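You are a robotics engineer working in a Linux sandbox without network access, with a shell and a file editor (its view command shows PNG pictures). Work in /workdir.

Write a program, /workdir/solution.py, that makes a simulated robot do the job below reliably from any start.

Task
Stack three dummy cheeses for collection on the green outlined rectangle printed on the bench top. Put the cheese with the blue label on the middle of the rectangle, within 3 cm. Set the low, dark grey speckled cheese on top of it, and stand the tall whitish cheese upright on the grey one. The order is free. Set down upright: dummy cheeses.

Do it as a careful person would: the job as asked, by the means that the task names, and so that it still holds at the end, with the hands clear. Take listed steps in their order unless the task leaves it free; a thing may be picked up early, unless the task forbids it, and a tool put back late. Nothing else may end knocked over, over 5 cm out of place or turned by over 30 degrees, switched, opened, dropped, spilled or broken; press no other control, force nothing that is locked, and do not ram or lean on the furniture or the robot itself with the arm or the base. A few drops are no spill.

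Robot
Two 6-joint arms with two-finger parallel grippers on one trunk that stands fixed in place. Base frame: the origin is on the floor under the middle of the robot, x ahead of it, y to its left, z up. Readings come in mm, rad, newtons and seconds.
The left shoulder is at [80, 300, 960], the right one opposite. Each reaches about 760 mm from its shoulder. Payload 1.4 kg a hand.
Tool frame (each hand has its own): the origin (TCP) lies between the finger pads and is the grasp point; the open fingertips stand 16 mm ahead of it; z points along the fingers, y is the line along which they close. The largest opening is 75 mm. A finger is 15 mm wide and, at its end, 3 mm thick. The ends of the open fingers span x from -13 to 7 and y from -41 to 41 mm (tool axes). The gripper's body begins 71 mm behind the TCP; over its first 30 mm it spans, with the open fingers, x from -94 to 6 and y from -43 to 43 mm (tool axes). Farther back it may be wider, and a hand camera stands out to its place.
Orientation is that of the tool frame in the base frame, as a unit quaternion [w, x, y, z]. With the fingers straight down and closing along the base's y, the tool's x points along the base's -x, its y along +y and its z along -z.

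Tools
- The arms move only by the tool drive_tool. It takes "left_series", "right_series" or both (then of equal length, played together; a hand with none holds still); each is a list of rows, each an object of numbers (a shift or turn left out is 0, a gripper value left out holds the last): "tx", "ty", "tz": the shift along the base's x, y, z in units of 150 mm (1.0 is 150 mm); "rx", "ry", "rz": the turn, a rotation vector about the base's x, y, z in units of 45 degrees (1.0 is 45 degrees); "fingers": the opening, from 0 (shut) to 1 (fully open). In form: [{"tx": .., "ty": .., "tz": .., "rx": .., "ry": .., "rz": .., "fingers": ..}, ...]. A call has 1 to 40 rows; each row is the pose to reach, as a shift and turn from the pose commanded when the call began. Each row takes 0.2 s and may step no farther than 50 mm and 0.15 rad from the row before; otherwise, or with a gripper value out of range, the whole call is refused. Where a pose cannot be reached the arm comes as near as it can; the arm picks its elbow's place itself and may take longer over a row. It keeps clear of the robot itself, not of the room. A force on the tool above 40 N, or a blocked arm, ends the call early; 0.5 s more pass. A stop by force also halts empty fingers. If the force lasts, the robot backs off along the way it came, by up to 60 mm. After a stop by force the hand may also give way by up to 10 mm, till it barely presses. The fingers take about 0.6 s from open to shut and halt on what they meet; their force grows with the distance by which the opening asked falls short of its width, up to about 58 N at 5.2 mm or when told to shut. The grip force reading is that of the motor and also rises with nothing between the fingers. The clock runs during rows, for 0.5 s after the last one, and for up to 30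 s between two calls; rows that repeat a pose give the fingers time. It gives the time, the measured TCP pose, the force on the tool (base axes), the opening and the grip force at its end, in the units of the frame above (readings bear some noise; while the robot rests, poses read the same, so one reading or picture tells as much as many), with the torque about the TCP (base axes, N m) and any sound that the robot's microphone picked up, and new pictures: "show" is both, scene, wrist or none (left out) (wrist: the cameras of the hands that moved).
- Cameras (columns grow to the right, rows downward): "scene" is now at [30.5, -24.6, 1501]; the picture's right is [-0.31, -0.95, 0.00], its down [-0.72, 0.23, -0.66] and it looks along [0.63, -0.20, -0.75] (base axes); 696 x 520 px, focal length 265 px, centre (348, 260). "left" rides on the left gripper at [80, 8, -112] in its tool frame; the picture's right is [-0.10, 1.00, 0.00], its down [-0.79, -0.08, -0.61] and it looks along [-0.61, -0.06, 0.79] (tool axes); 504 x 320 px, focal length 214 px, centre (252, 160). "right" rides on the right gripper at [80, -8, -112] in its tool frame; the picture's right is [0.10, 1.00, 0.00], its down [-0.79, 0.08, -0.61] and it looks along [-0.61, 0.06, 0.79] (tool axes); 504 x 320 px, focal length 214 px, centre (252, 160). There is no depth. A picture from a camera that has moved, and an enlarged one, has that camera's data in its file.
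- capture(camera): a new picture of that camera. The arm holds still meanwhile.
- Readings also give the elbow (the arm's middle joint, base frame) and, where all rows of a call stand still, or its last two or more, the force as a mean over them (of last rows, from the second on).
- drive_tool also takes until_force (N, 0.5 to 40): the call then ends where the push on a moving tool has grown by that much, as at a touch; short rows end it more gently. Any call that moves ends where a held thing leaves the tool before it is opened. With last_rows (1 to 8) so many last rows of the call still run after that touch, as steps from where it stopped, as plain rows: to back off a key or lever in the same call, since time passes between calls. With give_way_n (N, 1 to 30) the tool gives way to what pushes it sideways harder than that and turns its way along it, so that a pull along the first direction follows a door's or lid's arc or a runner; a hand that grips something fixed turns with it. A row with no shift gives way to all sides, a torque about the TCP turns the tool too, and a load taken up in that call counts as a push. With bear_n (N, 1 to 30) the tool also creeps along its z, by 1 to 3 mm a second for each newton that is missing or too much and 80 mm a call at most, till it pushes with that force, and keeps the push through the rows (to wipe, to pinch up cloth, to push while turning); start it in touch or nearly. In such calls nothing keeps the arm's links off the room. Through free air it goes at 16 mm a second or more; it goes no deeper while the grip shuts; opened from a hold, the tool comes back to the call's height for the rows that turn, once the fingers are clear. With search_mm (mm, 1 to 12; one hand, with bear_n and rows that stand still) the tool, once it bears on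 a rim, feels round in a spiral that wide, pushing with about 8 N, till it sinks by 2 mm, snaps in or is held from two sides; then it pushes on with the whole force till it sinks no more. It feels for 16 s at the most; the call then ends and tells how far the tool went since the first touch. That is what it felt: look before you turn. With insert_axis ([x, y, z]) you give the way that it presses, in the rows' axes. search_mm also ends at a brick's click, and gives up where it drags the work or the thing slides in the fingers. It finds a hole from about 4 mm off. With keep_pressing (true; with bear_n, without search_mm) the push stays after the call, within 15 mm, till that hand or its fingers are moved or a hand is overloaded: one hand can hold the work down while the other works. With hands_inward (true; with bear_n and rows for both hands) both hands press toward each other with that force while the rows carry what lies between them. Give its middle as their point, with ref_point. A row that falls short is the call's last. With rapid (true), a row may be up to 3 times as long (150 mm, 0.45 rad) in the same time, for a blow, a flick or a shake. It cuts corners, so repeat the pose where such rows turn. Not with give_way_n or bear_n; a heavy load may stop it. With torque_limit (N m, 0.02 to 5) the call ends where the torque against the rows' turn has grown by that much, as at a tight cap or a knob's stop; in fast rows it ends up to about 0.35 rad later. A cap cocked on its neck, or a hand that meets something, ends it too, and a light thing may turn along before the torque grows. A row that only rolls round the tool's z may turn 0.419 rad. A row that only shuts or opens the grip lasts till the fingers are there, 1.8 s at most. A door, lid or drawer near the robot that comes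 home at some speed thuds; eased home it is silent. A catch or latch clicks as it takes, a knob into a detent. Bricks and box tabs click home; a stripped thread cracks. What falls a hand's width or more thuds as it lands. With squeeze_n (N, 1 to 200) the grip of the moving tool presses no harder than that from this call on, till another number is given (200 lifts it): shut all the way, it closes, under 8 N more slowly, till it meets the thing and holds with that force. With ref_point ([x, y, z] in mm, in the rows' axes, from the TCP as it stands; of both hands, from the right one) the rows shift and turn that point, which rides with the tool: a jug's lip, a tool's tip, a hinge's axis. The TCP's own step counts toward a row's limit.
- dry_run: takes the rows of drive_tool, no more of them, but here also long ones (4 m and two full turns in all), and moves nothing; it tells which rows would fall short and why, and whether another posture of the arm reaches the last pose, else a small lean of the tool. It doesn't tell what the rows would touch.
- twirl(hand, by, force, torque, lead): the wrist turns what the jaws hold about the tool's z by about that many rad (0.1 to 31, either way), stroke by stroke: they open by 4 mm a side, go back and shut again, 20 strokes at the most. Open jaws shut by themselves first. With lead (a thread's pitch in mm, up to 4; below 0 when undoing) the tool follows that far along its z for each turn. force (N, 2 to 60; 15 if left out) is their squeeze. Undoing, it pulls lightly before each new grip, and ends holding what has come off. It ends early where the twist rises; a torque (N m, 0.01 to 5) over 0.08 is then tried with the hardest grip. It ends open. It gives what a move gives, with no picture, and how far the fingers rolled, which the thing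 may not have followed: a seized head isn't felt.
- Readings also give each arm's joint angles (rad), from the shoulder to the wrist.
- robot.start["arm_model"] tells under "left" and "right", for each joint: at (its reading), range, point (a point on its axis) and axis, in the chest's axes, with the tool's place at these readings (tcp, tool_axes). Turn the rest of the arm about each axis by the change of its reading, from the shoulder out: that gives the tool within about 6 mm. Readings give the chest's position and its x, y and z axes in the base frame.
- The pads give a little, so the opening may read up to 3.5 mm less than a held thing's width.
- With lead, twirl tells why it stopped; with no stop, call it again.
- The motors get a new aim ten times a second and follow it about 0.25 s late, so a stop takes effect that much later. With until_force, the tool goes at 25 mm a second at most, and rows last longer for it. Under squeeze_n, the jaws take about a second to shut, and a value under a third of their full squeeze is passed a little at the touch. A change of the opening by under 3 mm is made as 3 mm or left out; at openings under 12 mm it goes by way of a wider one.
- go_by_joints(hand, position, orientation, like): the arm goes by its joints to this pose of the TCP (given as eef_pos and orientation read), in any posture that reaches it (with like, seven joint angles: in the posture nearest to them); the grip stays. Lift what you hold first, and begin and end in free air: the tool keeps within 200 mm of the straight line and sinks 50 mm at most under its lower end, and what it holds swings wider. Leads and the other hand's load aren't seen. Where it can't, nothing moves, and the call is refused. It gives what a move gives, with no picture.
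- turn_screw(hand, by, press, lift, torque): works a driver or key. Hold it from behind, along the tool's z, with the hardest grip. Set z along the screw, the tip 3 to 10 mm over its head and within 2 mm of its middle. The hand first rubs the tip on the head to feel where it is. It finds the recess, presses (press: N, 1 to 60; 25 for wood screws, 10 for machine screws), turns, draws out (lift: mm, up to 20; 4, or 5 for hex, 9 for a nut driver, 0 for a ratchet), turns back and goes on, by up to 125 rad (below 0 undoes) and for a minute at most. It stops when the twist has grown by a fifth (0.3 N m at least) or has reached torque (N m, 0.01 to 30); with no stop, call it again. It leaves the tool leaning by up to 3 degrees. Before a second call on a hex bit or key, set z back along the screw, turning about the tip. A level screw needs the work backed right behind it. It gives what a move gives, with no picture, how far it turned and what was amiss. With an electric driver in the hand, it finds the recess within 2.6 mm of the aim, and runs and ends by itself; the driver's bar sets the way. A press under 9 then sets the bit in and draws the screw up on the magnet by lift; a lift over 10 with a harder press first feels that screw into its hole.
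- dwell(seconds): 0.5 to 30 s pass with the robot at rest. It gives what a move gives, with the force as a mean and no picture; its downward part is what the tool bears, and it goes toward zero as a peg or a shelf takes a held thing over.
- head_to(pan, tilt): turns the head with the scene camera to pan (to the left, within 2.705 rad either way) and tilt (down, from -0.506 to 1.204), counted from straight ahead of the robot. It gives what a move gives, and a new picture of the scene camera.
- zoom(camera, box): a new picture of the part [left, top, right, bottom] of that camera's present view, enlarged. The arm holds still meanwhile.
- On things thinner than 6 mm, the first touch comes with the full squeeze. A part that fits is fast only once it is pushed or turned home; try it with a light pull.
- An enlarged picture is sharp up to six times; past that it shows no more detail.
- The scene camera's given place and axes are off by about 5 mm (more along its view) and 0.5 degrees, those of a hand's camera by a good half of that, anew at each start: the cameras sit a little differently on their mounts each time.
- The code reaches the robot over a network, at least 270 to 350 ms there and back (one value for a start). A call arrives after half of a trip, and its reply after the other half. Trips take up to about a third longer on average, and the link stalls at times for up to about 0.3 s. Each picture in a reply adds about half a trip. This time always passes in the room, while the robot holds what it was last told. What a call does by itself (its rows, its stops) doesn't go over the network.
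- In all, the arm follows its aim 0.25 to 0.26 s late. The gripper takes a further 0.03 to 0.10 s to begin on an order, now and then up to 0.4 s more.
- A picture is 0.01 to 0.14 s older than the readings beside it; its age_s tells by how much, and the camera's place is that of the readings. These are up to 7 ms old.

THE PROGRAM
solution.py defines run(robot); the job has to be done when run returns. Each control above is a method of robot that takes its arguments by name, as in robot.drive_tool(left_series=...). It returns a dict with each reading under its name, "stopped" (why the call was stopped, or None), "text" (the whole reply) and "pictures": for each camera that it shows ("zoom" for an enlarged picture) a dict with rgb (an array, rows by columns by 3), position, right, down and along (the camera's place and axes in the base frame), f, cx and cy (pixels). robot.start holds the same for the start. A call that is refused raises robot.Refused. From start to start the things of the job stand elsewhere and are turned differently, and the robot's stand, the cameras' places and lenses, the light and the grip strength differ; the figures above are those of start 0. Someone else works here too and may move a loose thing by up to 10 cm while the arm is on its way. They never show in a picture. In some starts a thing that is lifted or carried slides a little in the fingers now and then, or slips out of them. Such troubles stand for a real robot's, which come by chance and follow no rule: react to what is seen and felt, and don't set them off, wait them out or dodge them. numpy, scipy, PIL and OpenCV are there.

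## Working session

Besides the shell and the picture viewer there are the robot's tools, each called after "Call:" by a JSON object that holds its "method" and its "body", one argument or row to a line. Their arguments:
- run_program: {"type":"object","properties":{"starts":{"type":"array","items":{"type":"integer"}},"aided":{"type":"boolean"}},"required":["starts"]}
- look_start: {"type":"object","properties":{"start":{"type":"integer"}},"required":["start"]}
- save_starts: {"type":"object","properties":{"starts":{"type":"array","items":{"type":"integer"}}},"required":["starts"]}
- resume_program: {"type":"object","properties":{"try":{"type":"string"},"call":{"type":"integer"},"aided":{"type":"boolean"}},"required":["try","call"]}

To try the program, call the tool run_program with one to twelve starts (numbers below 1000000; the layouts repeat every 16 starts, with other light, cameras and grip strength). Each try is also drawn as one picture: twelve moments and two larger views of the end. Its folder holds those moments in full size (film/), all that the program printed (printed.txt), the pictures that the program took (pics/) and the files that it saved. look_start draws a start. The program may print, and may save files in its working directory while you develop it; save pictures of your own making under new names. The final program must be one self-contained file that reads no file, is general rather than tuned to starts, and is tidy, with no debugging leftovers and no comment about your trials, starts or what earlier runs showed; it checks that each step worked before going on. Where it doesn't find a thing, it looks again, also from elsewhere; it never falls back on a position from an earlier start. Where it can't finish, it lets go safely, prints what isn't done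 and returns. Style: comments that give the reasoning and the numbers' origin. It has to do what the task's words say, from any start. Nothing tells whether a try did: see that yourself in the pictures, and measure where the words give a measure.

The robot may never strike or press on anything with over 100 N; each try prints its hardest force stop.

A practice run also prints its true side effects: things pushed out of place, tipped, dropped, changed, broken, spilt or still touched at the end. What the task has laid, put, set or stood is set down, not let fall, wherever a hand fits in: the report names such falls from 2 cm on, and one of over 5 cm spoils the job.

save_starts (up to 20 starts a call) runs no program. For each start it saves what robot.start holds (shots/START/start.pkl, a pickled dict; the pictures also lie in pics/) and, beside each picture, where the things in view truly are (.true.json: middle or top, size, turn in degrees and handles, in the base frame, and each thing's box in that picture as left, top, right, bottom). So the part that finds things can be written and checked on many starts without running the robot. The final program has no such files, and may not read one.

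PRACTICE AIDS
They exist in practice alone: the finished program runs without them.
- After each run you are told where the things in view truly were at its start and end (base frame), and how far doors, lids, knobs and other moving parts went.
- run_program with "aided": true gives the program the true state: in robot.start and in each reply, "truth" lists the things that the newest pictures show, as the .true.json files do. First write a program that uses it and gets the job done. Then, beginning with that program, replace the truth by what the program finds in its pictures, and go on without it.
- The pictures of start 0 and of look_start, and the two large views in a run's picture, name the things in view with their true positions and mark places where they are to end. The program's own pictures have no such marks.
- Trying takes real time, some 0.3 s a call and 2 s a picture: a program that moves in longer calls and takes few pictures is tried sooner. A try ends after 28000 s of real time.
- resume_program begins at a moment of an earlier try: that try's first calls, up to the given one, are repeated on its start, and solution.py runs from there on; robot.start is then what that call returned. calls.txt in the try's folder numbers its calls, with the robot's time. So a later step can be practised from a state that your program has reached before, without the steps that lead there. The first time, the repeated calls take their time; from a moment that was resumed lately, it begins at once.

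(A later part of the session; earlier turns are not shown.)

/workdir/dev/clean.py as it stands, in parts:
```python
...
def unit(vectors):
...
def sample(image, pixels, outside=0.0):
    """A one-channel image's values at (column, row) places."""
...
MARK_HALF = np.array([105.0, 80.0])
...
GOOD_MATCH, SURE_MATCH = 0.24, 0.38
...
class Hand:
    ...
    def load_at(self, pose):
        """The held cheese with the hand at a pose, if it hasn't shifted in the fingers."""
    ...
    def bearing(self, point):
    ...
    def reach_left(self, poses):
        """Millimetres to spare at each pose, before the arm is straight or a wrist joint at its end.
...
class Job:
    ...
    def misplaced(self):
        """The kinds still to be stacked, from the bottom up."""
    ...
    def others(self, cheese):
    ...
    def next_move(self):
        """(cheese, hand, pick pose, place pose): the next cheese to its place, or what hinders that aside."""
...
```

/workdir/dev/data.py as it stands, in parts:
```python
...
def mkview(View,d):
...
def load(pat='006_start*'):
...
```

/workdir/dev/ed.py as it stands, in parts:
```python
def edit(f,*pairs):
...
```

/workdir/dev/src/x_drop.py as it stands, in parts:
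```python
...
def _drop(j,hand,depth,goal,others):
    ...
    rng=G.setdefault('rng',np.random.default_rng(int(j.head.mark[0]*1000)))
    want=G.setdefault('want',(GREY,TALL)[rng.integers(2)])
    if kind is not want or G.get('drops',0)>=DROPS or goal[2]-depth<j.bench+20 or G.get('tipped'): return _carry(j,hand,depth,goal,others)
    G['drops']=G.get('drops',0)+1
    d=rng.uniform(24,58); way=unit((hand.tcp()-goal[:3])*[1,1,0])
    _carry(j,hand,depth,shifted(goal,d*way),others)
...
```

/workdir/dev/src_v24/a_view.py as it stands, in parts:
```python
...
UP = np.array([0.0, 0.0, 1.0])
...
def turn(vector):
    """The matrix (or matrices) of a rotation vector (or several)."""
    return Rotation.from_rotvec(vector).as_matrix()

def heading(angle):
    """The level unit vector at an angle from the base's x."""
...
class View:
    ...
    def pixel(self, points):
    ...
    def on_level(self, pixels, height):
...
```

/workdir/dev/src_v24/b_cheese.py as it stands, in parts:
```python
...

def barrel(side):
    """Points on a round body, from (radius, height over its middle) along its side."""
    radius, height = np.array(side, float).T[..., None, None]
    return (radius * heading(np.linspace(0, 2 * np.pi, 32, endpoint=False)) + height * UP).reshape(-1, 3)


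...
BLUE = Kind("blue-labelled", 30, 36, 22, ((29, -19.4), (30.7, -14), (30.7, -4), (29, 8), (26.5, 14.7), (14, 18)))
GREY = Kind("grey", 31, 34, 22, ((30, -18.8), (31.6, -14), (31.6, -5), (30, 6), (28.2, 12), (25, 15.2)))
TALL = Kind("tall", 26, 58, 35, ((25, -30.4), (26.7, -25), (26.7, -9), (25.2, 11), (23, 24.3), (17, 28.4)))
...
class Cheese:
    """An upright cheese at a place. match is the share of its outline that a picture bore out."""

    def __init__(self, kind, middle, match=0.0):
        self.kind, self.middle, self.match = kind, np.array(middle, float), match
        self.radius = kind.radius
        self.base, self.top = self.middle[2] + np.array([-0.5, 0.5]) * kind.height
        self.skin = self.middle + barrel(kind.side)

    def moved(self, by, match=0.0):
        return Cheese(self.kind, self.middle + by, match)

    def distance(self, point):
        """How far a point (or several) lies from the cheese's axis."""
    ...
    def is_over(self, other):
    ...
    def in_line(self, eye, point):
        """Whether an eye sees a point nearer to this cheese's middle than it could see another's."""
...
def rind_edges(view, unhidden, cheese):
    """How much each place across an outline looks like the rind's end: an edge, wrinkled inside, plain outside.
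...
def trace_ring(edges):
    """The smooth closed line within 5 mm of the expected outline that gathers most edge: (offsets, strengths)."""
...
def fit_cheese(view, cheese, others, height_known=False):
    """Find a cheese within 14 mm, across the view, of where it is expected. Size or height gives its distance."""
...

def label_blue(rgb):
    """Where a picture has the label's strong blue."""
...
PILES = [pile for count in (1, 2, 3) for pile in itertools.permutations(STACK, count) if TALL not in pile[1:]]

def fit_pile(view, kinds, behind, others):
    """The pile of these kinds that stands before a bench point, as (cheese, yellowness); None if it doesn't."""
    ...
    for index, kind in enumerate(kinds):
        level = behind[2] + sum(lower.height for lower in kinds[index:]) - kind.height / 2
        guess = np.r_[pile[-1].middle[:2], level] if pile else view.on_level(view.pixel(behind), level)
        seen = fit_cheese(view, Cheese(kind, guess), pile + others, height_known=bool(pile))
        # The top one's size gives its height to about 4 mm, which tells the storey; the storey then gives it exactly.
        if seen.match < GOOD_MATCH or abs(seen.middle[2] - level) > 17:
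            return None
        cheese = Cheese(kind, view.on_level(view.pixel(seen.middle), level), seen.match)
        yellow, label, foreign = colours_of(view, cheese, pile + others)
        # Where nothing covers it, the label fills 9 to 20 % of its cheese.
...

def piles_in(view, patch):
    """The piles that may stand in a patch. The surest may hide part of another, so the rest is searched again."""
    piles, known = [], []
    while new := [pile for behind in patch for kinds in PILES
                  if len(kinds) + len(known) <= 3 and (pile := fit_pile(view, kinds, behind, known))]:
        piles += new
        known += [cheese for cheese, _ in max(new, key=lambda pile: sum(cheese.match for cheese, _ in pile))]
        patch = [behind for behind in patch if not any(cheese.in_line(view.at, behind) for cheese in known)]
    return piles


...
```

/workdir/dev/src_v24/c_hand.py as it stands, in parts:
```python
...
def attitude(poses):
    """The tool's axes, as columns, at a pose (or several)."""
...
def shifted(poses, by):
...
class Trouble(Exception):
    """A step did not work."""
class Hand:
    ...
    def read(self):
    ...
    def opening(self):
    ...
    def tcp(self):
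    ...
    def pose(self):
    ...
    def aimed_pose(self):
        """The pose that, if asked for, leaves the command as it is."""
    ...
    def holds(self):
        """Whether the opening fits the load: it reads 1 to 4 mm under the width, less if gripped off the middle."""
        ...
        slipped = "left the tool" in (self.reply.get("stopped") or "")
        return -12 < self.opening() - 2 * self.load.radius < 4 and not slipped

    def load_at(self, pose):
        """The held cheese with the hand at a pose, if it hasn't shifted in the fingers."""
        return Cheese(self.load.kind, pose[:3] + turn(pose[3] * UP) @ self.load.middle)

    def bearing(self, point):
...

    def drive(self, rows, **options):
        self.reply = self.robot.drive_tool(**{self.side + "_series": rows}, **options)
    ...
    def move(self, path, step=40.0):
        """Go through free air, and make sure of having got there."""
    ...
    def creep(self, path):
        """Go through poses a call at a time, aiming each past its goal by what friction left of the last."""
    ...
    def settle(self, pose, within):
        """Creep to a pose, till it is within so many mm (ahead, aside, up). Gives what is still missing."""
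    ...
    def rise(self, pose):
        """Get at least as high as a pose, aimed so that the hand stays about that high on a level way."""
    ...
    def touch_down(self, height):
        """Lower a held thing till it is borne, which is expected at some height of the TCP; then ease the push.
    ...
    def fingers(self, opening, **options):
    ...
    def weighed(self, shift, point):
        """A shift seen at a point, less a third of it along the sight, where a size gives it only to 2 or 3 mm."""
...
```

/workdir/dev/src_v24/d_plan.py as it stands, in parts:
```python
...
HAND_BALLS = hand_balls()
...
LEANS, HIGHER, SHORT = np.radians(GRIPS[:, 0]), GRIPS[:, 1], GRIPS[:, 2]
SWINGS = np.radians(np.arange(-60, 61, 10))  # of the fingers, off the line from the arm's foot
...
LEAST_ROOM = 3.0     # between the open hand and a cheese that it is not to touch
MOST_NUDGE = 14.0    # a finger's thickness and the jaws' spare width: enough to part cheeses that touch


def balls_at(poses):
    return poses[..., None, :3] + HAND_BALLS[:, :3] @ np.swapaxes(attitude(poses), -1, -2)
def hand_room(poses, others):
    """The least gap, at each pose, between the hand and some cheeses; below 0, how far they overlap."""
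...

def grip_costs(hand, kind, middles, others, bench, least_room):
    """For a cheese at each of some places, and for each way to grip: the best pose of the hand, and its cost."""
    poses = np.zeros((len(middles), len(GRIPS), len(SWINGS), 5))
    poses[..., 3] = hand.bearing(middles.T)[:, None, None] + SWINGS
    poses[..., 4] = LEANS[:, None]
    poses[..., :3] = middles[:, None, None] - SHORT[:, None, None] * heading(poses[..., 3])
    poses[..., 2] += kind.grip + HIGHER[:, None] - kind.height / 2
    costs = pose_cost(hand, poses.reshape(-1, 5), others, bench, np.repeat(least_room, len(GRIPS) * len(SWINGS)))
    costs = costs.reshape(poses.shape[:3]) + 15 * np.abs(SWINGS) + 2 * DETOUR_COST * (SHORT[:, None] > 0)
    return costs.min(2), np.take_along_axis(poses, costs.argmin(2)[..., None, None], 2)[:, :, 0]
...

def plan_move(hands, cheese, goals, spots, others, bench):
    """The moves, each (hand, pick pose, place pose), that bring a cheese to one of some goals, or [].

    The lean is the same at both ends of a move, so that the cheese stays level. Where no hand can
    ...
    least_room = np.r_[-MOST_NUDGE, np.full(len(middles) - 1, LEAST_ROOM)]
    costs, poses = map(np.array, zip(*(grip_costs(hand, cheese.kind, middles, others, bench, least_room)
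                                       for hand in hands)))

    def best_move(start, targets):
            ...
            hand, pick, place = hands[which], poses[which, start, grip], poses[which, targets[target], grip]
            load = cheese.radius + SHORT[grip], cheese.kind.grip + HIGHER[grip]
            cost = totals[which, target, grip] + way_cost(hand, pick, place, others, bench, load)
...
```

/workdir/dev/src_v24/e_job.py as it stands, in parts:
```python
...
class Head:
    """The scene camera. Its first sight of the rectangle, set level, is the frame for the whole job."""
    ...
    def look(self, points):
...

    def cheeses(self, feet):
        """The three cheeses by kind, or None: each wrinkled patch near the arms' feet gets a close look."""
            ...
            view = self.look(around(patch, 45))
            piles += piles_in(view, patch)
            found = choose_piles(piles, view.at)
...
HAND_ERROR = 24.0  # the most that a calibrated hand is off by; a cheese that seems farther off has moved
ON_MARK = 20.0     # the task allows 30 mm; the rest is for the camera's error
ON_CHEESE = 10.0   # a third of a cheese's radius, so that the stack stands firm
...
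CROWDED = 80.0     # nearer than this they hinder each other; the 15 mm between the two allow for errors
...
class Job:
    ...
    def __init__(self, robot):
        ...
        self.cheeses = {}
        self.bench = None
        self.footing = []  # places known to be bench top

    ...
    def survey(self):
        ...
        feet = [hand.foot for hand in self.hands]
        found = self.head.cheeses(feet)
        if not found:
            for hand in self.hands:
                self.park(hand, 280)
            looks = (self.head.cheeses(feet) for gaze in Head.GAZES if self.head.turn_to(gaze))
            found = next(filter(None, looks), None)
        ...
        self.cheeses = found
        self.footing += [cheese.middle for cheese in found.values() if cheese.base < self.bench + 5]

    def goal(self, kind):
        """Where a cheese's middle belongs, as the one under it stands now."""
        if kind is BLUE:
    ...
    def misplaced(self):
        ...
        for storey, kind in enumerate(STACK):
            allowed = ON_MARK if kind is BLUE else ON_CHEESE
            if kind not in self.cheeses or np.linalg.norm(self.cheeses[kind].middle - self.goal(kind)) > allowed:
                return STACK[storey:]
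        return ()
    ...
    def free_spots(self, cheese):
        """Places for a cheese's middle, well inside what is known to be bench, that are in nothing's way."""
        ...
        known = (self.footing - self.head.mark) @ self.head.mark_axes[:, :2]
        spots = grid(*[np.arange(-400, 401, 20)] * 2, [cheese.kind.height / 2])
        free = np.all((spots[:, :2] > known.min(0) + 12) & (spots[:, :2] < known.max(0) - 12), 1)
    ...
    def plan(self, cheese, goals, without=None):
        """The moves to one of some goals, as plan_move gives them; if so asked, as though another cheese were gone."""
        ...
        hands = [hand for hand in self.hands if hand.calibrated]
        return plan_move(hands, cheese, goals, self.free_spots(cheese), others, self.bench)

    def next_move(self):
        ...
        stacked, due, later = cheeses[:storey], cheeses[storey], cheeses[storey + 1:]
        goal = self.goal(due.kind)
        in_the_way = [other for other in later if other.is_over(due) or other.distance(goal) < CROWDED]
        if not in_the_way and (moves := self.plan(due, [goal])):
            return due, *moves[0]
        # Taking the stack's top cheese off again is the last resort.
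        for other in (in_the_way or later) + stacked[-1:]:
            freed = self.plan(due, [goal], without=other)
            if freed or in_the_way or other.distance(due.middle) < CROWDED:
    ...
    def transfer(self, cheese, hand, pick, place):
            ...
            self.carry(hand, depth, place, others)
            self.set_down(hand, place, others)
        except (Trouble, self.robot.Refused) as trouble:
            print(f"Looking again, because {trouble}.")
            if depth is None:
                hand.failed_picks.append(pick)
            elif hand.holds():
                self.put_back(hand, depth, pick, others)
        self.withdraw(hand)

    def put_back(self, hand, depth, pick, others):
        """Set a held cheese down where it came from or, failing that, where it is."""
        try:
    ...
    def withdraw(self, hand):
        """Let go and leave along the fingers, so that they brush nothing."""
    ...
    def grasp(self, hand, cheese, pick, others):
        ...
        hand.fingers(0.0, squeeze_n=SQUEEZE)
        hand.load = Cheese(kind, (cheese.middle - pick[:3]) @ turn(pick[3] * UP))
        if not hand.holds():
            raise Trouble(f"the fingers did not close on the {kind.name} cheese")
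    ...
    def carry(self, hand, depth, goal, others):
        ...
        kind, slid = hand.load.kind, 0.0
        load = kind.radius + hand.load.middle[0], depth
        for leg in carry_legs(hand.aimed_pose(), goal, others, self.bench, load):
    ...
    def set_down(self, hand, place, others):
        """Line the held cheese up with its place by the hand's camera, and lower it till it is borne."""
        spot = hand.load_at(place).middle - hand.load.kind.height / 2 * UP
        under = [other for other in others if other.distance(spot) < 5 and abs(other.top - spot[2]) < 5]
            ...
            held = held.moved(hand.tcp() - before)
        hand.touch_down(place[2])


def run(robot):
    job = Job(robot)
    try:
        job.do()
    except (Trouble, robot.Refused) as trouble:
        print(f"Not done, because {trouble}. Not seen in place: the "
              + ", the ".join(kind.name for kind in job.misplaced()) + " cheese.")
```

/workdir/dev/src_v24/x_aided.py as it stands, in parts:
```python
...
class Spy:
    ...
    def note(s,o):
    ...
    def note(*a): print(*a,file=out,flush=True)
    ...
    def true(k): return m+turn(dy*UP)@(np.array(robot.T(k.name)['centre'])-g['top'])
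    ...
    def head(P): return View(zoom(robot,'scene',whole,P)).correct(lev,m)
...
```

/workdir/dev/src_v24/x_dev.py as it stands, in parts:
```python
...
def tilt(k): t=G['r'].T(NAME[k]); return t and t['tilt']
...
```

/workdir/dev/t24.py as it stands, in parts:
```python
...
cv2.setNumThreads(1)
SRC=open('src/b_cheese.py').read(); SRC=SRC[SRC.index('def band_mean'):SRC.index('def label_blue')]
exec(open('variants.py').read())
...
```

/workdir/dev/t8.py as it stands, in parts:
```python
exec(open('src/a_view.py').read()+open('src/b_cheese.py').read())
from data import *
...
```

View /workdir/pics/a.png

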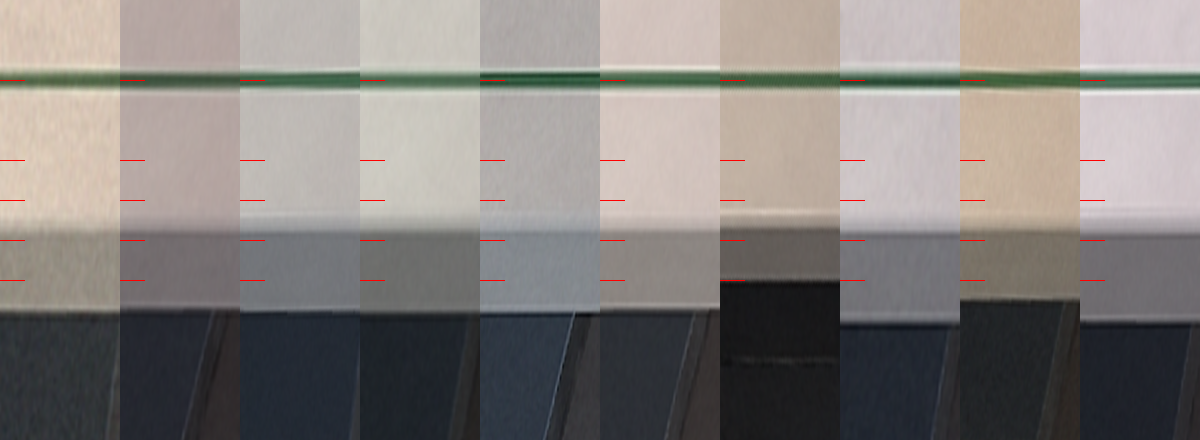

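```bash
cd /workdir/dev; cat ed.py; cat > e1.py <<'E'
from ed import edit
edit('src/b_cheese.py',
('''def barrel(side):
    """Points on a round body, from (radius, height over its middle) along its side."""
    radius, height = np.array(side, float).T[..., None, None]
    return (radius * heading(np.linspace(0, 2 * np.pi, 32, endpoint=False)) + height * UP).reshape(-1, 3)
''','''def barrel(side, up):
    """Points on a round body whose axis is plumb or level, from (radius, height over its middle) along its side."""
    radius, height = np.array(side, float).T[..., None, None]
    ring = heading(np.linspace(0, 2 * np.pi, 32, endpoint=False))
    if abs(up[2]) < 0.5:
        ring = ring @ [UP, np.cross(up, UP), up]
    # Outlines lie a millimetre or two low, whichever way up the body is.
    low = (height[0] + height[-1]) / 2
    return (radius * ring + (height - low) * up + low * UP).reshape(-1, 3)
'''),
('''    """An upright cheese at a place. match is the share of its outline that a picture bore out."""

    def __init__(self, kind, middle, match=0.0):
        self.kind, self.middle, self.match = kind, np.array(middle, float), match
        self.radius = kind.radius
        self.base, self.top = self.middle[2] + np.array([-0.5, 0.5]) * kind.height
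        self.skin = self.middle + barrel(kind.side)

    def moved(self, by, match=0.0):
        return Cheese(self.kind, self.middle + by, match)
''','''    """A cheese at a place, with its top toward up. match is the share of its outline that a picture bore out."""

    def __init__(self, kind, middle, up=UP, match=0.0):
        self.kind, self.middle, self.up, self.match = kind, np.array(middle, float), up, match
        self.tipped, self.lying = up[2] < 0.5, abs(up[2]) < 0.5
        self.radius, self.height, self.grip = kind.radius, kind.height, kind.grip
        if self.lying:
            # From above it then is an oblong, with corners rounded off by 3 mm.
            self.radius = np.hypot(kind.radius, kind.height / 2) - 3
            self.height, self.grip = 2 * kind.radius, kind.radius
        self.base, self.top = self.middle[2] + np.array([-0.5, 0.5]) * self.height
        self.skin = self.middle + barrel(kind.side, up)

    def moved(self, by, match=0.0):
        return Cheese(self.kind, self.middle + by, self.up, match)
'''),
('''def label_blue(rgb):''','''def taper(view, cheese, others):
    """How a fitted cheese's outline narrows: about 1 if toward its supposed top, about -1 if toward the other end."""
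    scale, unhidden = view.scale(cheese.middle), cheese.unhidden(view, others)
    both = cheese, Cheese(cheese.kind, cheese.middle, -cheese.up)
    tapers = []
    # A traced outline leans toward the expected one, so each of the two gets its turn.
    for expected in both:
        pixels, outward, edges, _ = rind_edges(view, unhidden, expected)
        offsets, strengths = trace_ring(edges)
        one, other = ((view.pixel(shape.skin) @ outward.T).max(0) / scale for shape in both)
        excess = (pixels * outward).sum(1) / scale + offsets - (one + other) / 2
        # A shift, a change of size and the taper explain the excess; the last is pulled to 1 where little shows.
        parts = np.c_[outward, np.ones(len(outward)), (one - other) / 2]
        tapers.append(least_squares(lambda x: np.r_[np.sqrt(strengths) * (parts @ x - excess), 0.5 * (x[3] - 1)],
                                    np.zeros(4), loss="soft_l1", f_scale=0.5).x[3])
    return np.mean(tapers)


def label_blue(rgb):'''),
('''def fit_pile(view, kinds, behind, others):''','''def fit_pile(view, kinds, up, behind, others):'''),
('''        level = behind[2] + sum(lower.height for lower in kinds[index:]) - kind.height / 2
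        guess = np.r_[pile[-1].middle[:2], level] if pile else view.on_level(view.pixel(behind), level)
        seen = fit_cheese(view, Cheese(kind, guess), pile + others, height_known=bool(pile))
''','''        shape = Cheese(kind, np.zeros(3), up)
        level = behind[2] + sum(lower.height for lower in kinds[index + 1:]) + shape.height / 2
        guess = np.r_[pile[-1].middle[:2], level] if pile else view.on_level(view.pixel(behind), level)
        seen = fit_cheese(view, shape.moved(guess), pile + others, height_known=bool(pile))
'''),
('''        cheese = Cheese(kind, view.on_level(view.pixel(seen.middle), level), seen.match)
''','''        cheese = shape.moved(view.on_level(view.pixel(seen.middle), level), seen.match)
'''),
('''def piles_in(view, patch):
    """The piles that may stand in a patch. The surest may hide part of another, so the rest is searched again."""
    piles, known = [], []
    while new := [pile for behind in patch for kinds in PILES
                  if len(kinds) + len(known) <= 3 and (pile := fit_pile(view, kinds, behind, known))]:
        piles += new
        known += [cheese for cheese, _ in max(new, key=lambda pile: sum(cheese.match for cheese, _ in pile))]
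        patch = [behind for behind in patch if not any(cheese.in_line(view.at, behind) for cheese in known)]
    return piles
''','''def piles_in(view, patch, may_be_tipped):
    """The piles that may stand in a patch. The surest may hide part of another, so the rest is searched again."""
    shapes = [(kinds, UP) for kinds in PILES]
    if may_be_tipped:
        # A cheese that lies within 20 degrees of the sight has the outline of a standing one, which is likelier.
        sight = np.arctan2(*(patch.mean(0) - view.at)[1::-1])
        shapes += [((kind,), up) for kind in (GREY, TALL) for up in heading(sight + np.radians(np.arange(20, 161, 10)))]
    piles, known = [], []
    while new := [pile for behind in patch for kinds, up in shapes
                  if len(kinds) + len(known) <= 3 and (pile := fit_pile(view, kinds, up, behind, known))]:
        piles += new
        known += [cheese for cheese, _ in max(new, key=lambda pile: sum(cheese.match for cheese, _ in pile))]
        patch = [behind for behind in patch if not any(cheese.in_line(view.at, behind) for cheese in known)]
    for pile in piles:
        cheese, yellow = pile[0]
        # The label shows which way up its cheese is; the others show it only by their taper.
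        if may_be_tipped and len(pile) == 1 and cheese.kind is not BLUE:
            if taper(view, cheese, [other for other in known if not other.in_line(view.at, cheese.middle)]) < -0.2:
                pile[0] = Cheese(cheese.kind, cheese.middle, -cheese.up, cheese.match), yellow
    return piles
'''))
edit('src/c_hand.py',
('2 * self.load.radius < 4','2 * self.load.kind.radius < 4'),
('''        return Cheese(self.load.kind, pose[:3] + turn(pose[3] * UP) @ self.load.middle)
''','''        swing = turn(pose[3] * UP)
        return Cheese(self.load.kind, pose[:3] + swing @ self.load.middle, swing @ self.load.up)
'''))
edit('src/e_job.py',
('def cheeses(self, feet):','def cheeses(self, feet, may_be_tipped):'),
('piles += piles_in(view, patch)','piles += piles_in(view, patch, may_be_tipped)'))
E
python3 e1.py; cd src; cat a_view.py b_cheese.py c_hand.py d_plan.py e_job.py > ../new.py; cd ..
cat > t41.py <<'E'
# replay the logged surveys, allowing tipped cheeses
import sys,time
exec(open(sys.argv[1]).read())
from data import *
from multiprocessing import Pool
K=dict(blue=BLUE,grey=GREY,tall=TALL)
_cp=choose_piles; LAST=[0,0]; cv2.setNumThreads(1)
def choose_piles(p,e): LAST[:]=list(p),_cp(p,e); return LAST[1]
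_t=taper; TP={}
def taper(v,c,o):
    t=_t(v,c,o); TP[tuple(c.middle)]=t; return t
def one(f):
    L=[l for l in pickle.load(open(f,'rb')) if l['tag']=='head' and l['true']]
    S=[]
    for l in L:
        if S and l['n']==S[-1][-1]['n']+1 and l['view']['f']>640: S[-1].append(l)
        elif l['view']['f']<700 or not S: S.append([l])
    out=[]
    for s in S:
        h=Head(None); h.mark_axes,h.mark=s[0]['mark']; V=[mkview(View,l['view']) for l in s]
        h.overview=lambda:V[0]; it=iter(V[1:]); h.look=lambda p:next(it); t0=time.process_time(); LAST[:]=[],None
        try: c=h.cheeses([np.array([60.,300,0]),np.array([60.,-300,0])],True)
        except StopIteration: c=LAST[1]
        dt=time.process_time()-t0
        T=s[-1]['true']; run=f.split('/')[-2]
        if not c: print('FAIL',run,s[0]['n'],len(s)); continue
        for k in K:
            q=c[K[k]]; tl=s[-1].get('tilt',{}).get(k) or 0; got=round(np.degrees(np.arccos(q.up[2])))
            rival=max([p[0][0].match for p in LAST[0] if p[0][0].lying!=q.lying and np.linalg.norm(p[0][0].middle-q.middle)<25]+[0])
            if tl>15 or got: print('WRONG' if abs(got-tl)>20 else 'ok',run,s[0]['n'],k,tl,got,'q',round(q.match,2),'rival',round(rival,2),'taper',round(TP.get(tuple(q.middle),9),2),'yaw',round(np.degrees(np.arctan2(q.up[1],q.up[0]))),q.middle-T[k])
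            else: out.append((q.match,np.linalg.norm(q.middle-T[k]),q.match-rival,TP.get(tuple(q.middle),np.nan),dt,run,s[0]['n'],k))
    return out
R=sum(Pool(2).map(one,sorted(glob.glob(f'/workdir/runs/{sys.argv[2]}/log.pkl')),1),[])
for k in K:
    print(k,len([r for r in R if r[-1]==k]),'match, err, lead over lying, taper, time'); print(np.nanpercentile([r[:5] for r in R if r[-1]==k],[0,1,5,50,95,99,100],axis=0).T)
E
export OMP_NUM_THREADS=1 OPENBLAS_NUM_THREADS=1; time python3 t41.py new.py '025*' 2>&1 | grep -v Warn
```

```text
def edit(f,*pairs):
    s=open(f).read()
    for a,b in pairs:
        assert s.count(a)==1,(f,a)
        s=s.replace(a,b)
    open(f,'w').write(s)
Still running in the background as job /tmp/bash_jobs.1000/e02361b404c6 (pid 7707).
```

```bash
cat /tmp/bash_jobs.1000/e02361b404c6/stdout /tmp/bash_jobs.1000/e02361b404c6/stderr | tail -n +7; uptime
```

```text
ok 025_start200 97 tall 93 90 q 0.51 rival 0 taper 0.73 yaw 105 [-0.5   0.21  1.  ]
ok 025_start200 104 tall 93 90 q 0.53 rival 0.26 taper 0.7 yaw 105 [-0.47  0.12  1.  ]
ok 025_start200 110 tall 93 90 q 0.5 rival 0 taper 0.54 yaw 102 [-0.27  0.25  1.  ]
ok 025_start200 115 tall 93 90 q 0.4 rival 0.26 taper 0.2 yaw 99 [-0.06 -0.12  1.  ]
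WRONG 025_start207 100 grey 180 90 q 0.42 rival 0.39 taper 0.54 yaw 128 [-13.4    4.71  14.  ]
  return fnb._ureduce(a,
blue 34 match, err, lead over lying, taper, time
[[ 0.32  0.34  0.38  0.56  0.63  0.64  0.64]
 [ 0.03  0.05  0.13  0.72  1.53  1.6   1.61]
 [-0.09 -0.09 -0.06  0.51  0.63  0.64  0.64]
 [  nan   nan   nan   nan   nan   nan   nan]
 [15.11 15.33 16.08 19.4  27.43 28.16 28.48]]
grey 32 match, err, lead over lying, taper, time
[[ 0.37  0.37  0.39  0.52  0.6   0.63  0.64]
 [ 0.25  0.31  0.44  0.84  1.72  1.79  1.82]
 [ 0.01  0.02  0.02  0.16  0.3   0.31  0.31]
 [ 0.51  0.54  0.67  1.01  1.21  1.21  1.22]
 [15.11 15.47 16.38 19.61 27.44 28.18 28.48]]
tall 26 match, err, lead over lying, taper, time
[[ 0.41  0.41  0.43  0.48  0.54  0.55  0.56]
 [ 0.05  0.17  0.54  0.95  1.34  1.46  1.49]
 [ 0.16  0.16  0.17  0.23  0.51  0.54  0.56]
 [ 0.39  0.4   0.42  0.59  0.65  0.67  0.68]
 [15.11 15.28 15.89 19.18 25.82 27.15 27.51]]

real	10m39.770s
user	15m19.071s
sys	0m1.166s
 09:15:14 up  5:17,  0 users,  load average: 0.92, 1.16, 1.18
```

```bash
cd /workdir/dev; cat > e2.py <<'E'
from ed import edit
edit('src/b_cheese.py',
('''def piles_in(view, patch, may_be_tipped):
    """The piles that may stand in a patch. The surest may hide part of another, so the rest is searched again."""
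    shapes = [(kinds, UP) for kinds in PILES]
    if may_be_tipped:
        # A cheese that lies within 20 degrees of the sight has the outline of a standing one, which is likelier.
        sight = np.arctan2(*(patch.mean(0) - view.at)[1::-1])
        shapes += [((kind,), up) for kind in (GREY, TALL) for up in heading(sight + np.radians(np.arange(20, 161, 10)))]
''','''def piles_in(view, patch, fallen):
    """The piles that may stand in a patch. The surest may hide part of another, so the rest is searched again.

    fallen holds the kinds that have slipped: these may be upside down, and the tall one on its side.
    """
    shapes = [(kinds, UP) for kinds in PILES]
    if TALL in fallen:
        # Lying within 20 degrees of the sight, it has the outline of a standing one, which is the likelier.
        sight = np.arctan2(*(patch.mean(0) - view.at)[1::-1])
        shapes += [((TALL,), up) for up in heading(sight + np.radians(np.arange(20, 161, 10)))]
'''),
('''        if may_be_tipped and len(pile) == 1 and cheese.kind is not BLUE:
            if taper(view, cheese, [other for other in known if not other.in_line(view.at, cheese.middle)]) < -0.2:
''','''        if len(pile) == 1 and cheese.kind in fallen - {BLUE}:
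            if taper(view, cheese, [other for other in known if not other.in_line(view.at, cheese.middle)]) < 0:
'''))
edit('src/d_plan.py',
('''def grip_costs(hand, kind, middles, others, bench, least_room):
    """For a cheese at each of some places, and for each way to grip: the best pose of the hand, and its cost."""
''','''def grip_costs(hand, cheese, middles, others, bench, least_room):
    """For a cheese where it is and at more places, and for each way to grip: the best pose, and its cost."""
'''),
('''    poses[..., 4] = LEANS[:, None]
''','''    if cheese.lying:
        # The fingers have to point along its axis, in order to close on its round side.
        askew = np.arctan2(cheese.up[1], cheese.up[0]) - hand.bearing(cheese.middle)
        poses[0, ..., 3] = hand.bearing(cheese.middle) + np.arctan(np.tan(askew))
    poses[..., 4] = LEANS[:, None]
'''),
('kind.grip + HIGHER[:, None] - kind.height / 2','cheese.grip + HIGHER[:, None] - cheese.height / 2'),
('''    """The moves, each (hand, pick pose, place pose), that bring a cheese to one of some goals, or [].
''','''    """The moves, each (hand, pick pose, place pose), that bring a cheese to one of some goals, or [].
'''),
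('def plan_move(hands, cheese, goals, spots, others, bench):','''def plan_turn(hand, middles, others, bench, edge):
    """For a tipped cheese at each of some places: the steep pose from which the hand can turn it, and the cost.

    The hand can lean far enough only where its camera hangs out over the bench's front edge, which
    is given as a point on it and the way onto the bench.
    """
    steepest = np.radians(np.arange(4, 25))
    poses = np.zeros((len(middles), len(steepest), 7, 5))
    poses[..., :4] = np.c_[middles[:, :2], np.full(len(middles), bench + 28), hand.bearing(middles.T)][:, None, None]
    poses[..., 4] = steepest[:, None] + np.linspace(0, STROKE, 7)
    balls = balls_at(poses)
    under = (np.maximum(balls[..., 2] - bench, (edge[0] - balls) @ edge[1]) - HAND_BALLS[:, 3]).min((2, 3))
    reach, room = hand.reach_left(poses).min(2), hand_room(poses, others).min(2)
    costs = 4 * np.maximum(12 - reach, 0) + 2 * np.maximum(22 - room, 0) + 4 * np.maximum(24 - under, 0)
    costs[(reach < 3) | (room < 10) | (under < 7)] = np.inf
    return poses[np.arange(len(middles)), costs.argmin(1), 0], costs.min(1)


def plan_move(hands, cheese, goals, spots, others, bench, edge):'''),
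('''grip_costs(hand, cheese.kind, middles, others, bench, least_room)
                                       for hand in hands)))
''','''grip_costs(hand, cheese, middles, others, bench, least_room) for hand in hands)))
    if cheese.tipped:
        costs[:, ends] += [plan_turn(hand, middles[ends], others, bench, edge)[1][:, None] for hand in hands]
'''),
('cheese.kind.grip + HIGHER[grip]','cheese.grip + HIGHER[grip]'),
('''MOST_NUDGE = 14.0    # a finger's thickness and the jaws' spare width: enough to part cheeses that touch
''','''MOST_NUDGE = 14.0    # a finger's thickness and the jaws' spare width: enough to part cheeses that touch
# About all that the wrist can pitch. A cheese that is 13 degrees short of a quarter turn rocks on by itself.
STROKE = np.radians(77)
'''))
edit('src/e_job.py',
('def cheeses(self, feet, may_be_tipped):','''def front_edge(self):
        """A point on the bench's front edge, which runs along the rectangle's long side, and the way onto the bench."""
        along, inward, _ = self.mark_axes.T
        inward = inward * np.sign(inward @ self.mark)
        points = self.mark - (MARK_HALF[1] + np.arange(8, 120))[:, None] * inward
        lines = points[:, None] + np.arange(-100, 101, 5)[:, None] * along
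        view = self.look(lines.reshape(-1, 3))
        light = np.median(sample(view.rgb.mean(-1), view.pixel(lines)), axis=1)
        # The bench's front face is darker than its top by a quarter or more.
        return points[np.argmax(np.r_[light[:-1] < 0.85 * light[0], True])], inward

    def cheeses(self, feet, fallen):'''),
('piles_in(view, patch, may_be_tipped)','piles_in(view, patch, fallen)'),
('''        self.bench = None
''','''        self.fallen = set()  # the kinds that have slipped from the fingers
        self.bench = self.edge = None
'''),
('''        found = self.head.cheeses(feet)
''','''        found = self.head.cheeses(feet, self.fallen)
'''),
('looks = (self.head.cheeses(feet) for','looks = (self.head.cheeses(feet, self.fallen) for'),
('''if cheese.base < self.bench + 5]
''','''if cheese.base < self.bench + 5]
        if any(cheese.tipped for cheese in found.values()):
            self.edge = self.head.front_edge()
'''),
('''            allowed = ON_MARK if kind is BLUE else ON_CHEESE
            if kind not in self.cheeses or np.linalg.norm(self.cheeses[kind].middle - self.goal(kind)) > allowed:
''','''            cheese, allowed = self.cheeses.get(kind), ON_MARK if kind is BLUE else ON_CHEESE
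            if not cheese or cheese.tipped or np.linalg.norm(cheese.middle - self.goal(kind)) > allowed:
'''),
('[cheese.kind.height / 2])','[cheese.height / 2])'),
('self.free_spots(cheese), others, self.bench)','self.free_spots(cheese), others, self.bench, self.edge)'),
('''        goal = self.goal(due.kind)
        in_the_way = [other for other in later if other.is_over(due) or other.distance(goal) < CROWDED]
        if not in_the_way and (moves := self.plan(due, [goal])):
''','''        goal = self.goal(due.kind)
        in_the_way = [other for other in later if other.is_over(due) or other.distance(goal) < CROWDED]
        # A tipped cheese first goes to where it can be turned.
        goals = list(self.free_spots(due)) if due.tipped else [goal]
        if not in_the_way and (moves := self.plan(due, goals)):
'''),
('freed = self.plan(due, [goal], without=other)','freed = self.plan(due, goals, without=other)'),
('''            self.set_down(hand, place, others)
        except (Trouble, self.robot.Refused) as trouble:
''','''            self.set_down(hand, place, others)
            if cheese.tipped:
                self.turn_up(hand, hand.load_at(place), others)
        except (Trouble, self.robot.Refused) as trouble:
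'''),
('''                self.put_back(hand, depth, pick, others)
        self.withdraw(hand)
''','''                self.put_back(hand, depth, pick, others)
            else:
                self.fallen.add(cheese.kind)
        self.withdraw(hand)
'''),
('''        hand.load = Cheese(kind, (cheese.middle - pick[:3]) @ turn(pick[3] * UP))
''','''        hand.load = Cheese(kind, *[cheese.middle - pick[:3], cheese.up] @ turn(pick[3] * UP))
'''),
('load = kind.radius + hand.load.middle[0], depth','load = hand.load.radius + hand.load.middle[0], depth'),
('hand.load.kind.height / 2','hand.load.height / 2'))
E
python3 e2.py
```

```text
(no output)
```

```bash
cd /workdir/dev; cat > e3.py <<'E'
from ed import edit
edit('src/d_plan.py',
('''    poses[..., 3] = hand.bearing(middles.T)[:, None, None] + SWINGS
    if cheese.lying:
        # The fingers have to point along its axis, in order to close on its round side.
        askew = np.arctan2(cheese.up[1], cheese.up[0]) - hand.bearing(cheese.middle)
        poses[0, ..., 3] = hand.bearing(cheese.middle) + np.arctan(np.tan(askew))
''','''    swings = np.tile(SWINGS, (len(middles), 1, 1))
    if cheese.tipped:
        # It will be turned with the fingers pointing straight out from the arm's foot.
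        swings[1:] = 0
    if cheese.lying:
        # Only fingers that point along its axis, either way, close on its round side.
        swings[0] = np.arctan(np.tan(np.arctan2(cheese.up[1], cheese.up[0]) - hand.bearing(cheese.middle)))
    poses[..., 3] = hand.bearing(middles.T)[:, None, None] + swings
'''),
('15 * np.abs(SWINGS)','15 * np.abs(swings)'))
edit('src/c_hand.py',
('''    def drive(self, rows''','''    def leaned(self, pose, lean):
        """A pose at another lean with the fingers truly in the same place: the twist acts about the wrist."""
        other, lever = np.r_[pose[:4], lean], np.array([43.2, 0, 166.5 + 74])
        return shifted(other, (attitude(pose) - attitude(other)) @ (lever - lever @ self.twist))

    def drive(self, rows'''))
edit('src/e_job.py',
('''        hand.touch_down(place[2])

''','''        hand.touch_down(place[2])

    def turn_up(self, hand, cheese, others):
        """Right a tipped cheese that rests between the fingers, by quarter turns about the line joining them."""
        (spot,), _ = plan_turn(hand, cheese.middle[None], others, self.bench, self.edge)
        kind, ahead, usual_lean = cheese.kind, heading(spot[3]), hand.pose()[4]
        try:
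            while cheese.tipped:
                # Leaning farther turns a top from down to ahead, and from ahead to up; leaning less, from back to up.
                first, last = spot[4] + np.roll([0, STROKE], int(cheese.up @ ahead < -0.5))
                grip = hand.leaned(np.r_[cheese.middle + 3 * UP, spot[3], usual_lean], first)
                hand.fingers(1.0)
                hand.creep(np.linspace(hand.aimed_pose(), grip, 4)[1:])
                seen, = hand.sight([cheese], others)
                shift = hand.weighed(seen.middle - cheese.middle, cheese.middle)
                if seen.match < GOOD_MATCH or np.linalg.norm(shift) > HAND_ERROR:
                    raise Trouble(f"the {kind.name} cheese did not come to lie as it should")
                hand.settle(shifted(grip, shift), (3, 2, 3))
                hand.fingers(0.0)
                if not hand.holds():
                    raise Trouble(f"the fingers did not close on the {kind.name} cheese")
                # Half way round, the cheese's edge is lowest: half a diagonal under its middle.
                lift = (np.hypot(kind.radius, kind.height / 2) - cheese.height / 2) * UP
                hand.rise(shifted(hand.leaned(grip, (3 * first + last) / 4), shift + lift))
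                hand.move(shifted(hand.leaned(grip, last), shift + lift))
                cheese = Cheese(kind, cheese.middle, UP if cheese.lying else ahead)
                cheese = cheese.moved((self.bench - cheese.base) * UP)
                hand.touch_down(cheese.middle[2] + shift[2])
        finally:
            hand.fingers(1.0)
            hand.creep([hand.leaned(hand.aimed_pose(), lean) for lean in np.linspace(hand.pose()[4], usual_lean, 3)[1:]])

'''))
E
python3 e3.py
cat > src/x_turn.py <<'E'

def _peek(h,what):
    if not G.get('turning'): return
    G['r'].capture(camera='scene'); k=h.load.kind; e=G['job'].edge
    note('PEEK',what,'lean',round(np.degrees(h.pose()[4])),'tilt',tilt(k),'cheese-tcp',rel(h,true(k)-h.tcp()),'z',round(true(k)[2]-G['job'].bench),'e',round((true(k)-e[0])@e[1]),'open',h.opening(),'F',h.reply[h.side+'_ft_force'])
def _t0(j,h,c,o):
    G['turning']=True; p=h.pose(); q=plan_turn(h,c.middle[None],o,j.bench,j.edge)
    note('PEEK turn',h.side,'D',round(np.linalg.norm((c.middle-h.foot)[:2])),np.degrees(q[0][0,3:]),q[1],'edge',round((j.head.mark-j.edge[0])@j.edge[1]),'comp',*[rel(h,(h.leaned(p,np.radians(l))-p)[:3]) for l in (15,92)]); _peek(h,'start')
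wrap(Job,'turn_up',None,_t0)
wrap(Job,'withdraw',None,lambda j,h:(_peek(h,'end'),G.update(turning=False)))
wrap(Hand,'fingers',lambda h,o,v:_peek(h,f'fingers {v}'),lambda h,v:v==0 and _peek(h,'before grip'))
wrap(Hand,'touch_down',lambda h,o,v:_peek(h,'touched'),lambda h,v:_peek(h,'turned'))
E
python3 - <<'E'
from ed import edit
edit('src/x_drop.py',("(GREY,TALL)[rng.integers(2)]","WANT"),("DROPS=5","DROPS=3; WANT=GREY"),("uniform(24,58)","uniform(28,40)"))
edit('sum.sh',('SURVEY\\|','SURVEY\\|PEEK\\|'))
E
./mk.sh dev "x_drop.py x_turn.py"; cat t13.py
```

```text
1470 /workdir/solution.py
# offline planning over the 16 saved layouts
exec(open('clean.py').read())
import pickle,json,glob,time
np.set_printoptions(suppress=True,precision=0)
class R: pass
def setup(s):
    r=R(); r.start=pickle.load(open(f'/workdir/shots/{s}/start.pkl','rb')); T={}
    for f in glob.glob(f'/workdir/shots/{s}/pics/*.true.json'):
        d=json.load(open(f))
        for t in (d['things'] if isinstance(d,dict) else d): T[t['name']]=t
    j=Job(r); g=T['green pick-up mark']; j.head.mark=np.array(g['top'],float); j.head.mark[2]=930; j.head.mark_axes=turn(np.radians(g['yaw'])*UP); j.bench=930.
    j.cheeses={k:Cheese(k,T[n]['centre']) for k,n in zip(STACK,('blue-labelled dummy cheese','ash grey dummy cheese','tall white dummy cheese'))}
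    j.footing=list(j.head.mark+OUTLINE@j.head.mark_axes.T)+[c.middle for c in j.cheeses.values()]
    for h in j.hands: h.calibrated=True
    return j
def play(j):
    out=[]
    for i in range(10):
        if not j.misplaced(): return True,out
        try: c,h,a,b=j.next_move()
        except Trouble as e: return False,out+[str(e)]
        legs=carry_legs(a,b,j.others(c),930,(c.radius,c.kind.grip))
        out.append(f"{c.kind.name[0]}{h.side[0]} l{np.degrees(a[4]):.0f} "+','.join(f"{l[0,2]-930-c.kind.grip:.0f}x{5*len(l)}" for l in legs))
        j.cheeses[c.kind]=c.moved((b-a)[:3])
    return False,out
if __name__=='__main__':
  for s in range(16):
    t=time.time(); print(s,*play(setup(s)),round(time.time()-t,1))
```

```bash
cd /workdir/dev; export OMP_NUM_THREADS=1 OPENBLAS_NUM_THREADS=1; cat > t42.py <<'E'
# offline planning with a tipped cheese
import sys
src=open('t13.py').read().split("def play")[0]; exec(src)
from multiprocessing import Pool
def one(a):
    s,what,seed=a; rng=np.random.default_rng(seed*100+s); j=setup(s); m=j.head.mark
    inw=j.head.mark_axes[:,1]*np.sign(j.head.mark_axes[:,1]@m); j.edge=(m-117*inw,inw)
    for h in j.hands: h.twist=turn(np.radians(rng.normal(0,2.2,3))); h.drift=rng.normal(0,5,3)
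    j.cheeses[BLUE]=Cheese(BLUE,m+18*UP)
    if what=='grey':
        way=unit((j.cheeses[GREY].middle-m)*[1,1,0]); j.cheeses[GREY]=Cheese(GREY,m+122*way+17*UP+np.r_[rng.normal(0,10,2),0],-UP)
    else:
        j.cheeses[GREY]=Cheese(GREY,m+53*UP)
        j.cheeses[TALL]=Cheese(TALL,m+rng.uniform(-70,70)*inw+rng.uniform(75,250)*np.cross(UP,inw)+26*UP,heading(rng.uniform(0,6.3)))
    j.footing+=[c.middle for c in j.cheeses.values()]
    out=[]; t=time.time(); worst=0
    for i in range(8):
        if not j.misplaced(): break
        t=time.time()
        try: c,h,a,b=j.next_move()
        except Trouble as e: out+=['FAIL '+str(e)]; break
        finally: worst=max(worst,time.time()-t)
        h.load=Cheese(c.kind,*[c.middle-a[:3],c.up]@turn(a[3]*UP)); n=h.load_at(b); txt=f"{c.kind.name[0]}{h.side[0]} l{np.degrees(a[4]):.0f} s{np.degrees(a[3]-h.bearing(a)):.0f}"
        if c.tipped:
            q,cost=plan_turn(h,n.middle[None],j.others(c),930,j.edge)
            if np.isfinite(cost[0]): txt+=f" TURN l{np.degrees(q[0,4]):.0f} c{cost[0]:.0f} e{(n.middle-j.edge[0])@inw:.0f} y{(n.middle-m)@np.cross(UP,inw):.0f}"; n=Cheese(c.kind,np.r_[n.middle[:2],930+c.kind.height/2])
        j.cheeses[c.kind]=n; out.append(txt)
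    return s,m[:2],out,round(worst,1)
for r in Pool(2).imap(one,[(s,sys.argv[1],int(sys.argv[2])) for s in range(16)]): print(*r,flush=True)
E
python3 t42.py grey 0; python3 t42.py tall 0
```

```text
multiprocessing.pool.RemoteTraceback: 
"""
Traceback (most recent call last):
  File "/workdir/dev/t42.py", line 20, in one
    try: c,h,a,b=j.next_move()
                 ~~~~~~~~~~~^^
  File "<string>", line 1225, in next_move
  File "<string>", line 1214, in plan
  File "<string>", line 1007, in plan_move
  File "<string>", line 987, in plan_turn
  File "<string>", line 836, in balls_at
  File "<string>", line 527, in attitude
  File "<string>", line 25, in turn
  File "scipy/spatial/transform/_rotation.pyx", line 1280, in scipy.spatial.transform._rotation.Rotation.from_rotvec
ValueError: Expected `rot_vec` to have shape (3,) or (N, 3), got (31, 21, 7, 3)
"""

The above exception was the direct cause of the following exception:

Traceback (most recent call last):
  File "/workdir/dev/t42.py", line 29, in <module>
    for r in Pool(2).imap(one,[(s,sys.argv[1],int(sys.argv[2])) for s in range(16)]): print(*r,flush=True)
             ~~~~~~~~~~~~^^^^^^^^^^^^^^^^^^^^^^^^^^^^^^^^^^^^^^^^^^^^^^^^^^^^^^^^^^^
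ValueError: Expected `rot_vec` to have shape (3,) or (N, 3), got (31, 21, 7, 3)
multiprocessing.pool.RemoteTraceback: 
"""
Traceback (most recent call last):
  File "/workdir/dev/t42.py", line 20, in one
    try: c,h,a,b=j.next_move()
                 ~~~~~~~~~~~^^
  File "<string>", line 1225, in next_move
  File "<string>", line 1214, in plan
  File "<string>", line 1007, in plan_move
  File "<string>", line 987, in plan_turn
  File "<string>", line 836, in balls_at
  File "<string>", line 527, in attitude
  File "<string>", line 25, in turn
  File "scipy/spatial/transform/_rotation.pyx", line 1280, in scipy.spatial.transform._rotation.Rotation.from_rotvec
ValueError: Expected `rot_vec` to have shape (3,) or (N, 3), got (57, 21, 7, 3)
"""

The above exception was the direct cause of the following exception:

Traceback (most recent call last):
  File "/workdir/dev/t42.py", line 29, in <module>
    for r in Pool(2).imap(one,[(s,sys.argv[1],int(sys.argv[2])) for s in range(16)]): print(*r,flush=True)
             ~~~~~~~~~~~~^^^^^^^^^^^^^^^^^^^^^^^^^^^^^^^^^^^^^^^^^^^^^^^^^^^^^^^^^^^
ValueError: Expected `rot_vec` to have shape (3,) or (N, 3), got (57, 21, 7, 3)
```

```bash
cd /workdir/dev; export OMP_NUM_THREADS=1 OPENBLAS_NUM_THREADS=1; python3 - <<'E'
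from ed import edit
edit('src/a_view.py',('    return Rotation.from_rotvec(vector).as_matrix()','    return Rotation.from_rotvec(np.reshape(vector, (-1, 3))).as_matrix().reshape(*np.shape(vector), 3)'))
E
./mk.sh dev "x_drop.py x_turn.py"; python3 t42.py grey 0 2>&1 | tail -16; python3 t42.py tall 0 2>&1 | tail -16
```

```text
1470 /workdir/solution.py
0 [ 515. -115.] ['gr l44 s0 TURN l18 c49 e57 y80', 'gr l46 s0', 'tr l52 s0'] 1.2
1 [ 615. -115.] ['gr l40 s0 TURN l19 c58 e57 y-80', 'gr l46 s0', 'tl l48 s0', 'tr l52 s0'] 1.5
2 [ 565. -165.] ['gr l36 s0 TURN l18 c49 e57 y-80', 'gr l46 s0', 'tr l54 s0'] 1.4
3 [ 565. -165.] ['gr l38 s0 TURN l18 c49 e57 y-80', 'gr l46 s0', 'tr l58 s0'] 1.4
4 [565. -65.] ['gl l40 s0 TURN l18 c49 e57 y160', 'gr l46 s0', 'tl l58 s0'] 1.5
5 [565. -65.] ['gl l34 s0 TURN l18 c49 e57 y160', 'gr l46 s0', 'tl l58 s0'] 1.1
6 [ 565. -165.] ['gr l40 s0 TURN l15 c49 e57 y100', 'gr l46 s0', 'tr l48 s0'] 1.1
7 [ 615. -115.] ['gr l40 s0 TURN l21 c71 e57 y-80', 'gr l48 s0', 'tl l48 s0', 'tr l52 s0'] 1.4
8 [565. -65.] ['gl l34 s0 TURN l17 c49 e57 y160', 'gr l48 s0', 'tl l56 s0'] 1.3
9 [ 565. -165.] ['gr l38 s0 TURN l18 c49 e57 y80', 'gr l46 s0', 'tr l52 s0'] 1.1
10 [565. -65.] ['gl l46 s0 TURN l18 c49 e57 y160', 'gr l46 s0', 'tl l58 s0'] 1.0
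11 [ 565. -115.] ['gr l40 s0 TURN l8 c49 e57 y-80', 'gr l46 s0', 'tr l56 s0'] 1.5
12 [ 565. -165.] ['gr l38 s0 TURN l17 c49 e57 y80', 'gr l46 s0', 'tr l52 s0'] 1.5
13 [ 565. -165.] ['gr l34 s0 TURN l18 c49 e57 y-80', 'gr l46 s0', 'tr l58 s0'] 1.2
14 [ 424. -163.] ['FAIL no hand can bring the grey cheese to its place'] 2.5
15 [ 615. -115.] ['gr l44 s0 TURN l21 c83 e57 y-80', 'gr l48 s0', 'tl l48 s0', 'tr l54 s0'] 1.0
0 [ 515. -115.] ['FAIL no hand can bring the tall cheese to its place'] 3.3
1 [ 615. -115.] ['tl l48 s-50 TURN l20 c74 e57 y260', 'tr l58 s0'] 2.0
2 [ 565. -165.] ['tl l38 s1 TURN l18 c49 e57 y240', 'tr l46 s0'] 2.0
3 [ 565. -165.] ['FAIL no hand can bring the tall cheese to its place'] 2.9
4 [565. -65.] ['tl l40 s12 TURN l17 c49 e77 y220', 'tl l58 s0'] 2.1
5 [565. -65.] ['tl l36 s-22 TURN l18 c49 e77 y240', 'tl l58 s0'] 1.8
6 [ 565. -165.] ['tr l50 s-15 TURN l15 c49 e57 y100', 'tr l36 s0'] 1.8
7 [ 615. -115.] ['tl l48 s29 TURN l19 c77 e57 y260', 'tr l58 s0'] 2.1
8 [565. -65.] ['tl l34 s-37 TURN l17 c49 e57 y140', 'tr l52 s0'] 2.0
9 [ 565. -165.] ['tr l48 s-44 TURN l18 c50 e57 y100', 'tr l40 s0'] 1.9
10 [565. -65.] ['tl l48 s-44 TURN l17 c49 e77 y220', 'tl l58 s0'] 1.5
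11 [ 565. -115.] ['tr l48 s20', 'tr l48 s0 TURN l21 c95 e57 y100', 'tr l46 s0'] 1.8
12 [ 565. -165.] ['tl l42 s8 TURN l18 c52 e57 y260', 'tr l46 s0'] 1.7
13 [ 565. -165.] ['tl l36 s-30 TURN l19 c52 e57 y240', 'tr l52 s0'] 1.8
14 [ 424. -163.] ['FAIL no hand can bring the tall cheese to its place'] 2.8
15 [ 615. -115.] ['tl l48 s-19', 'tl l46 s-0 TURN l20 c74 e57 y240', 'tr l58 s0'] 2.0
```

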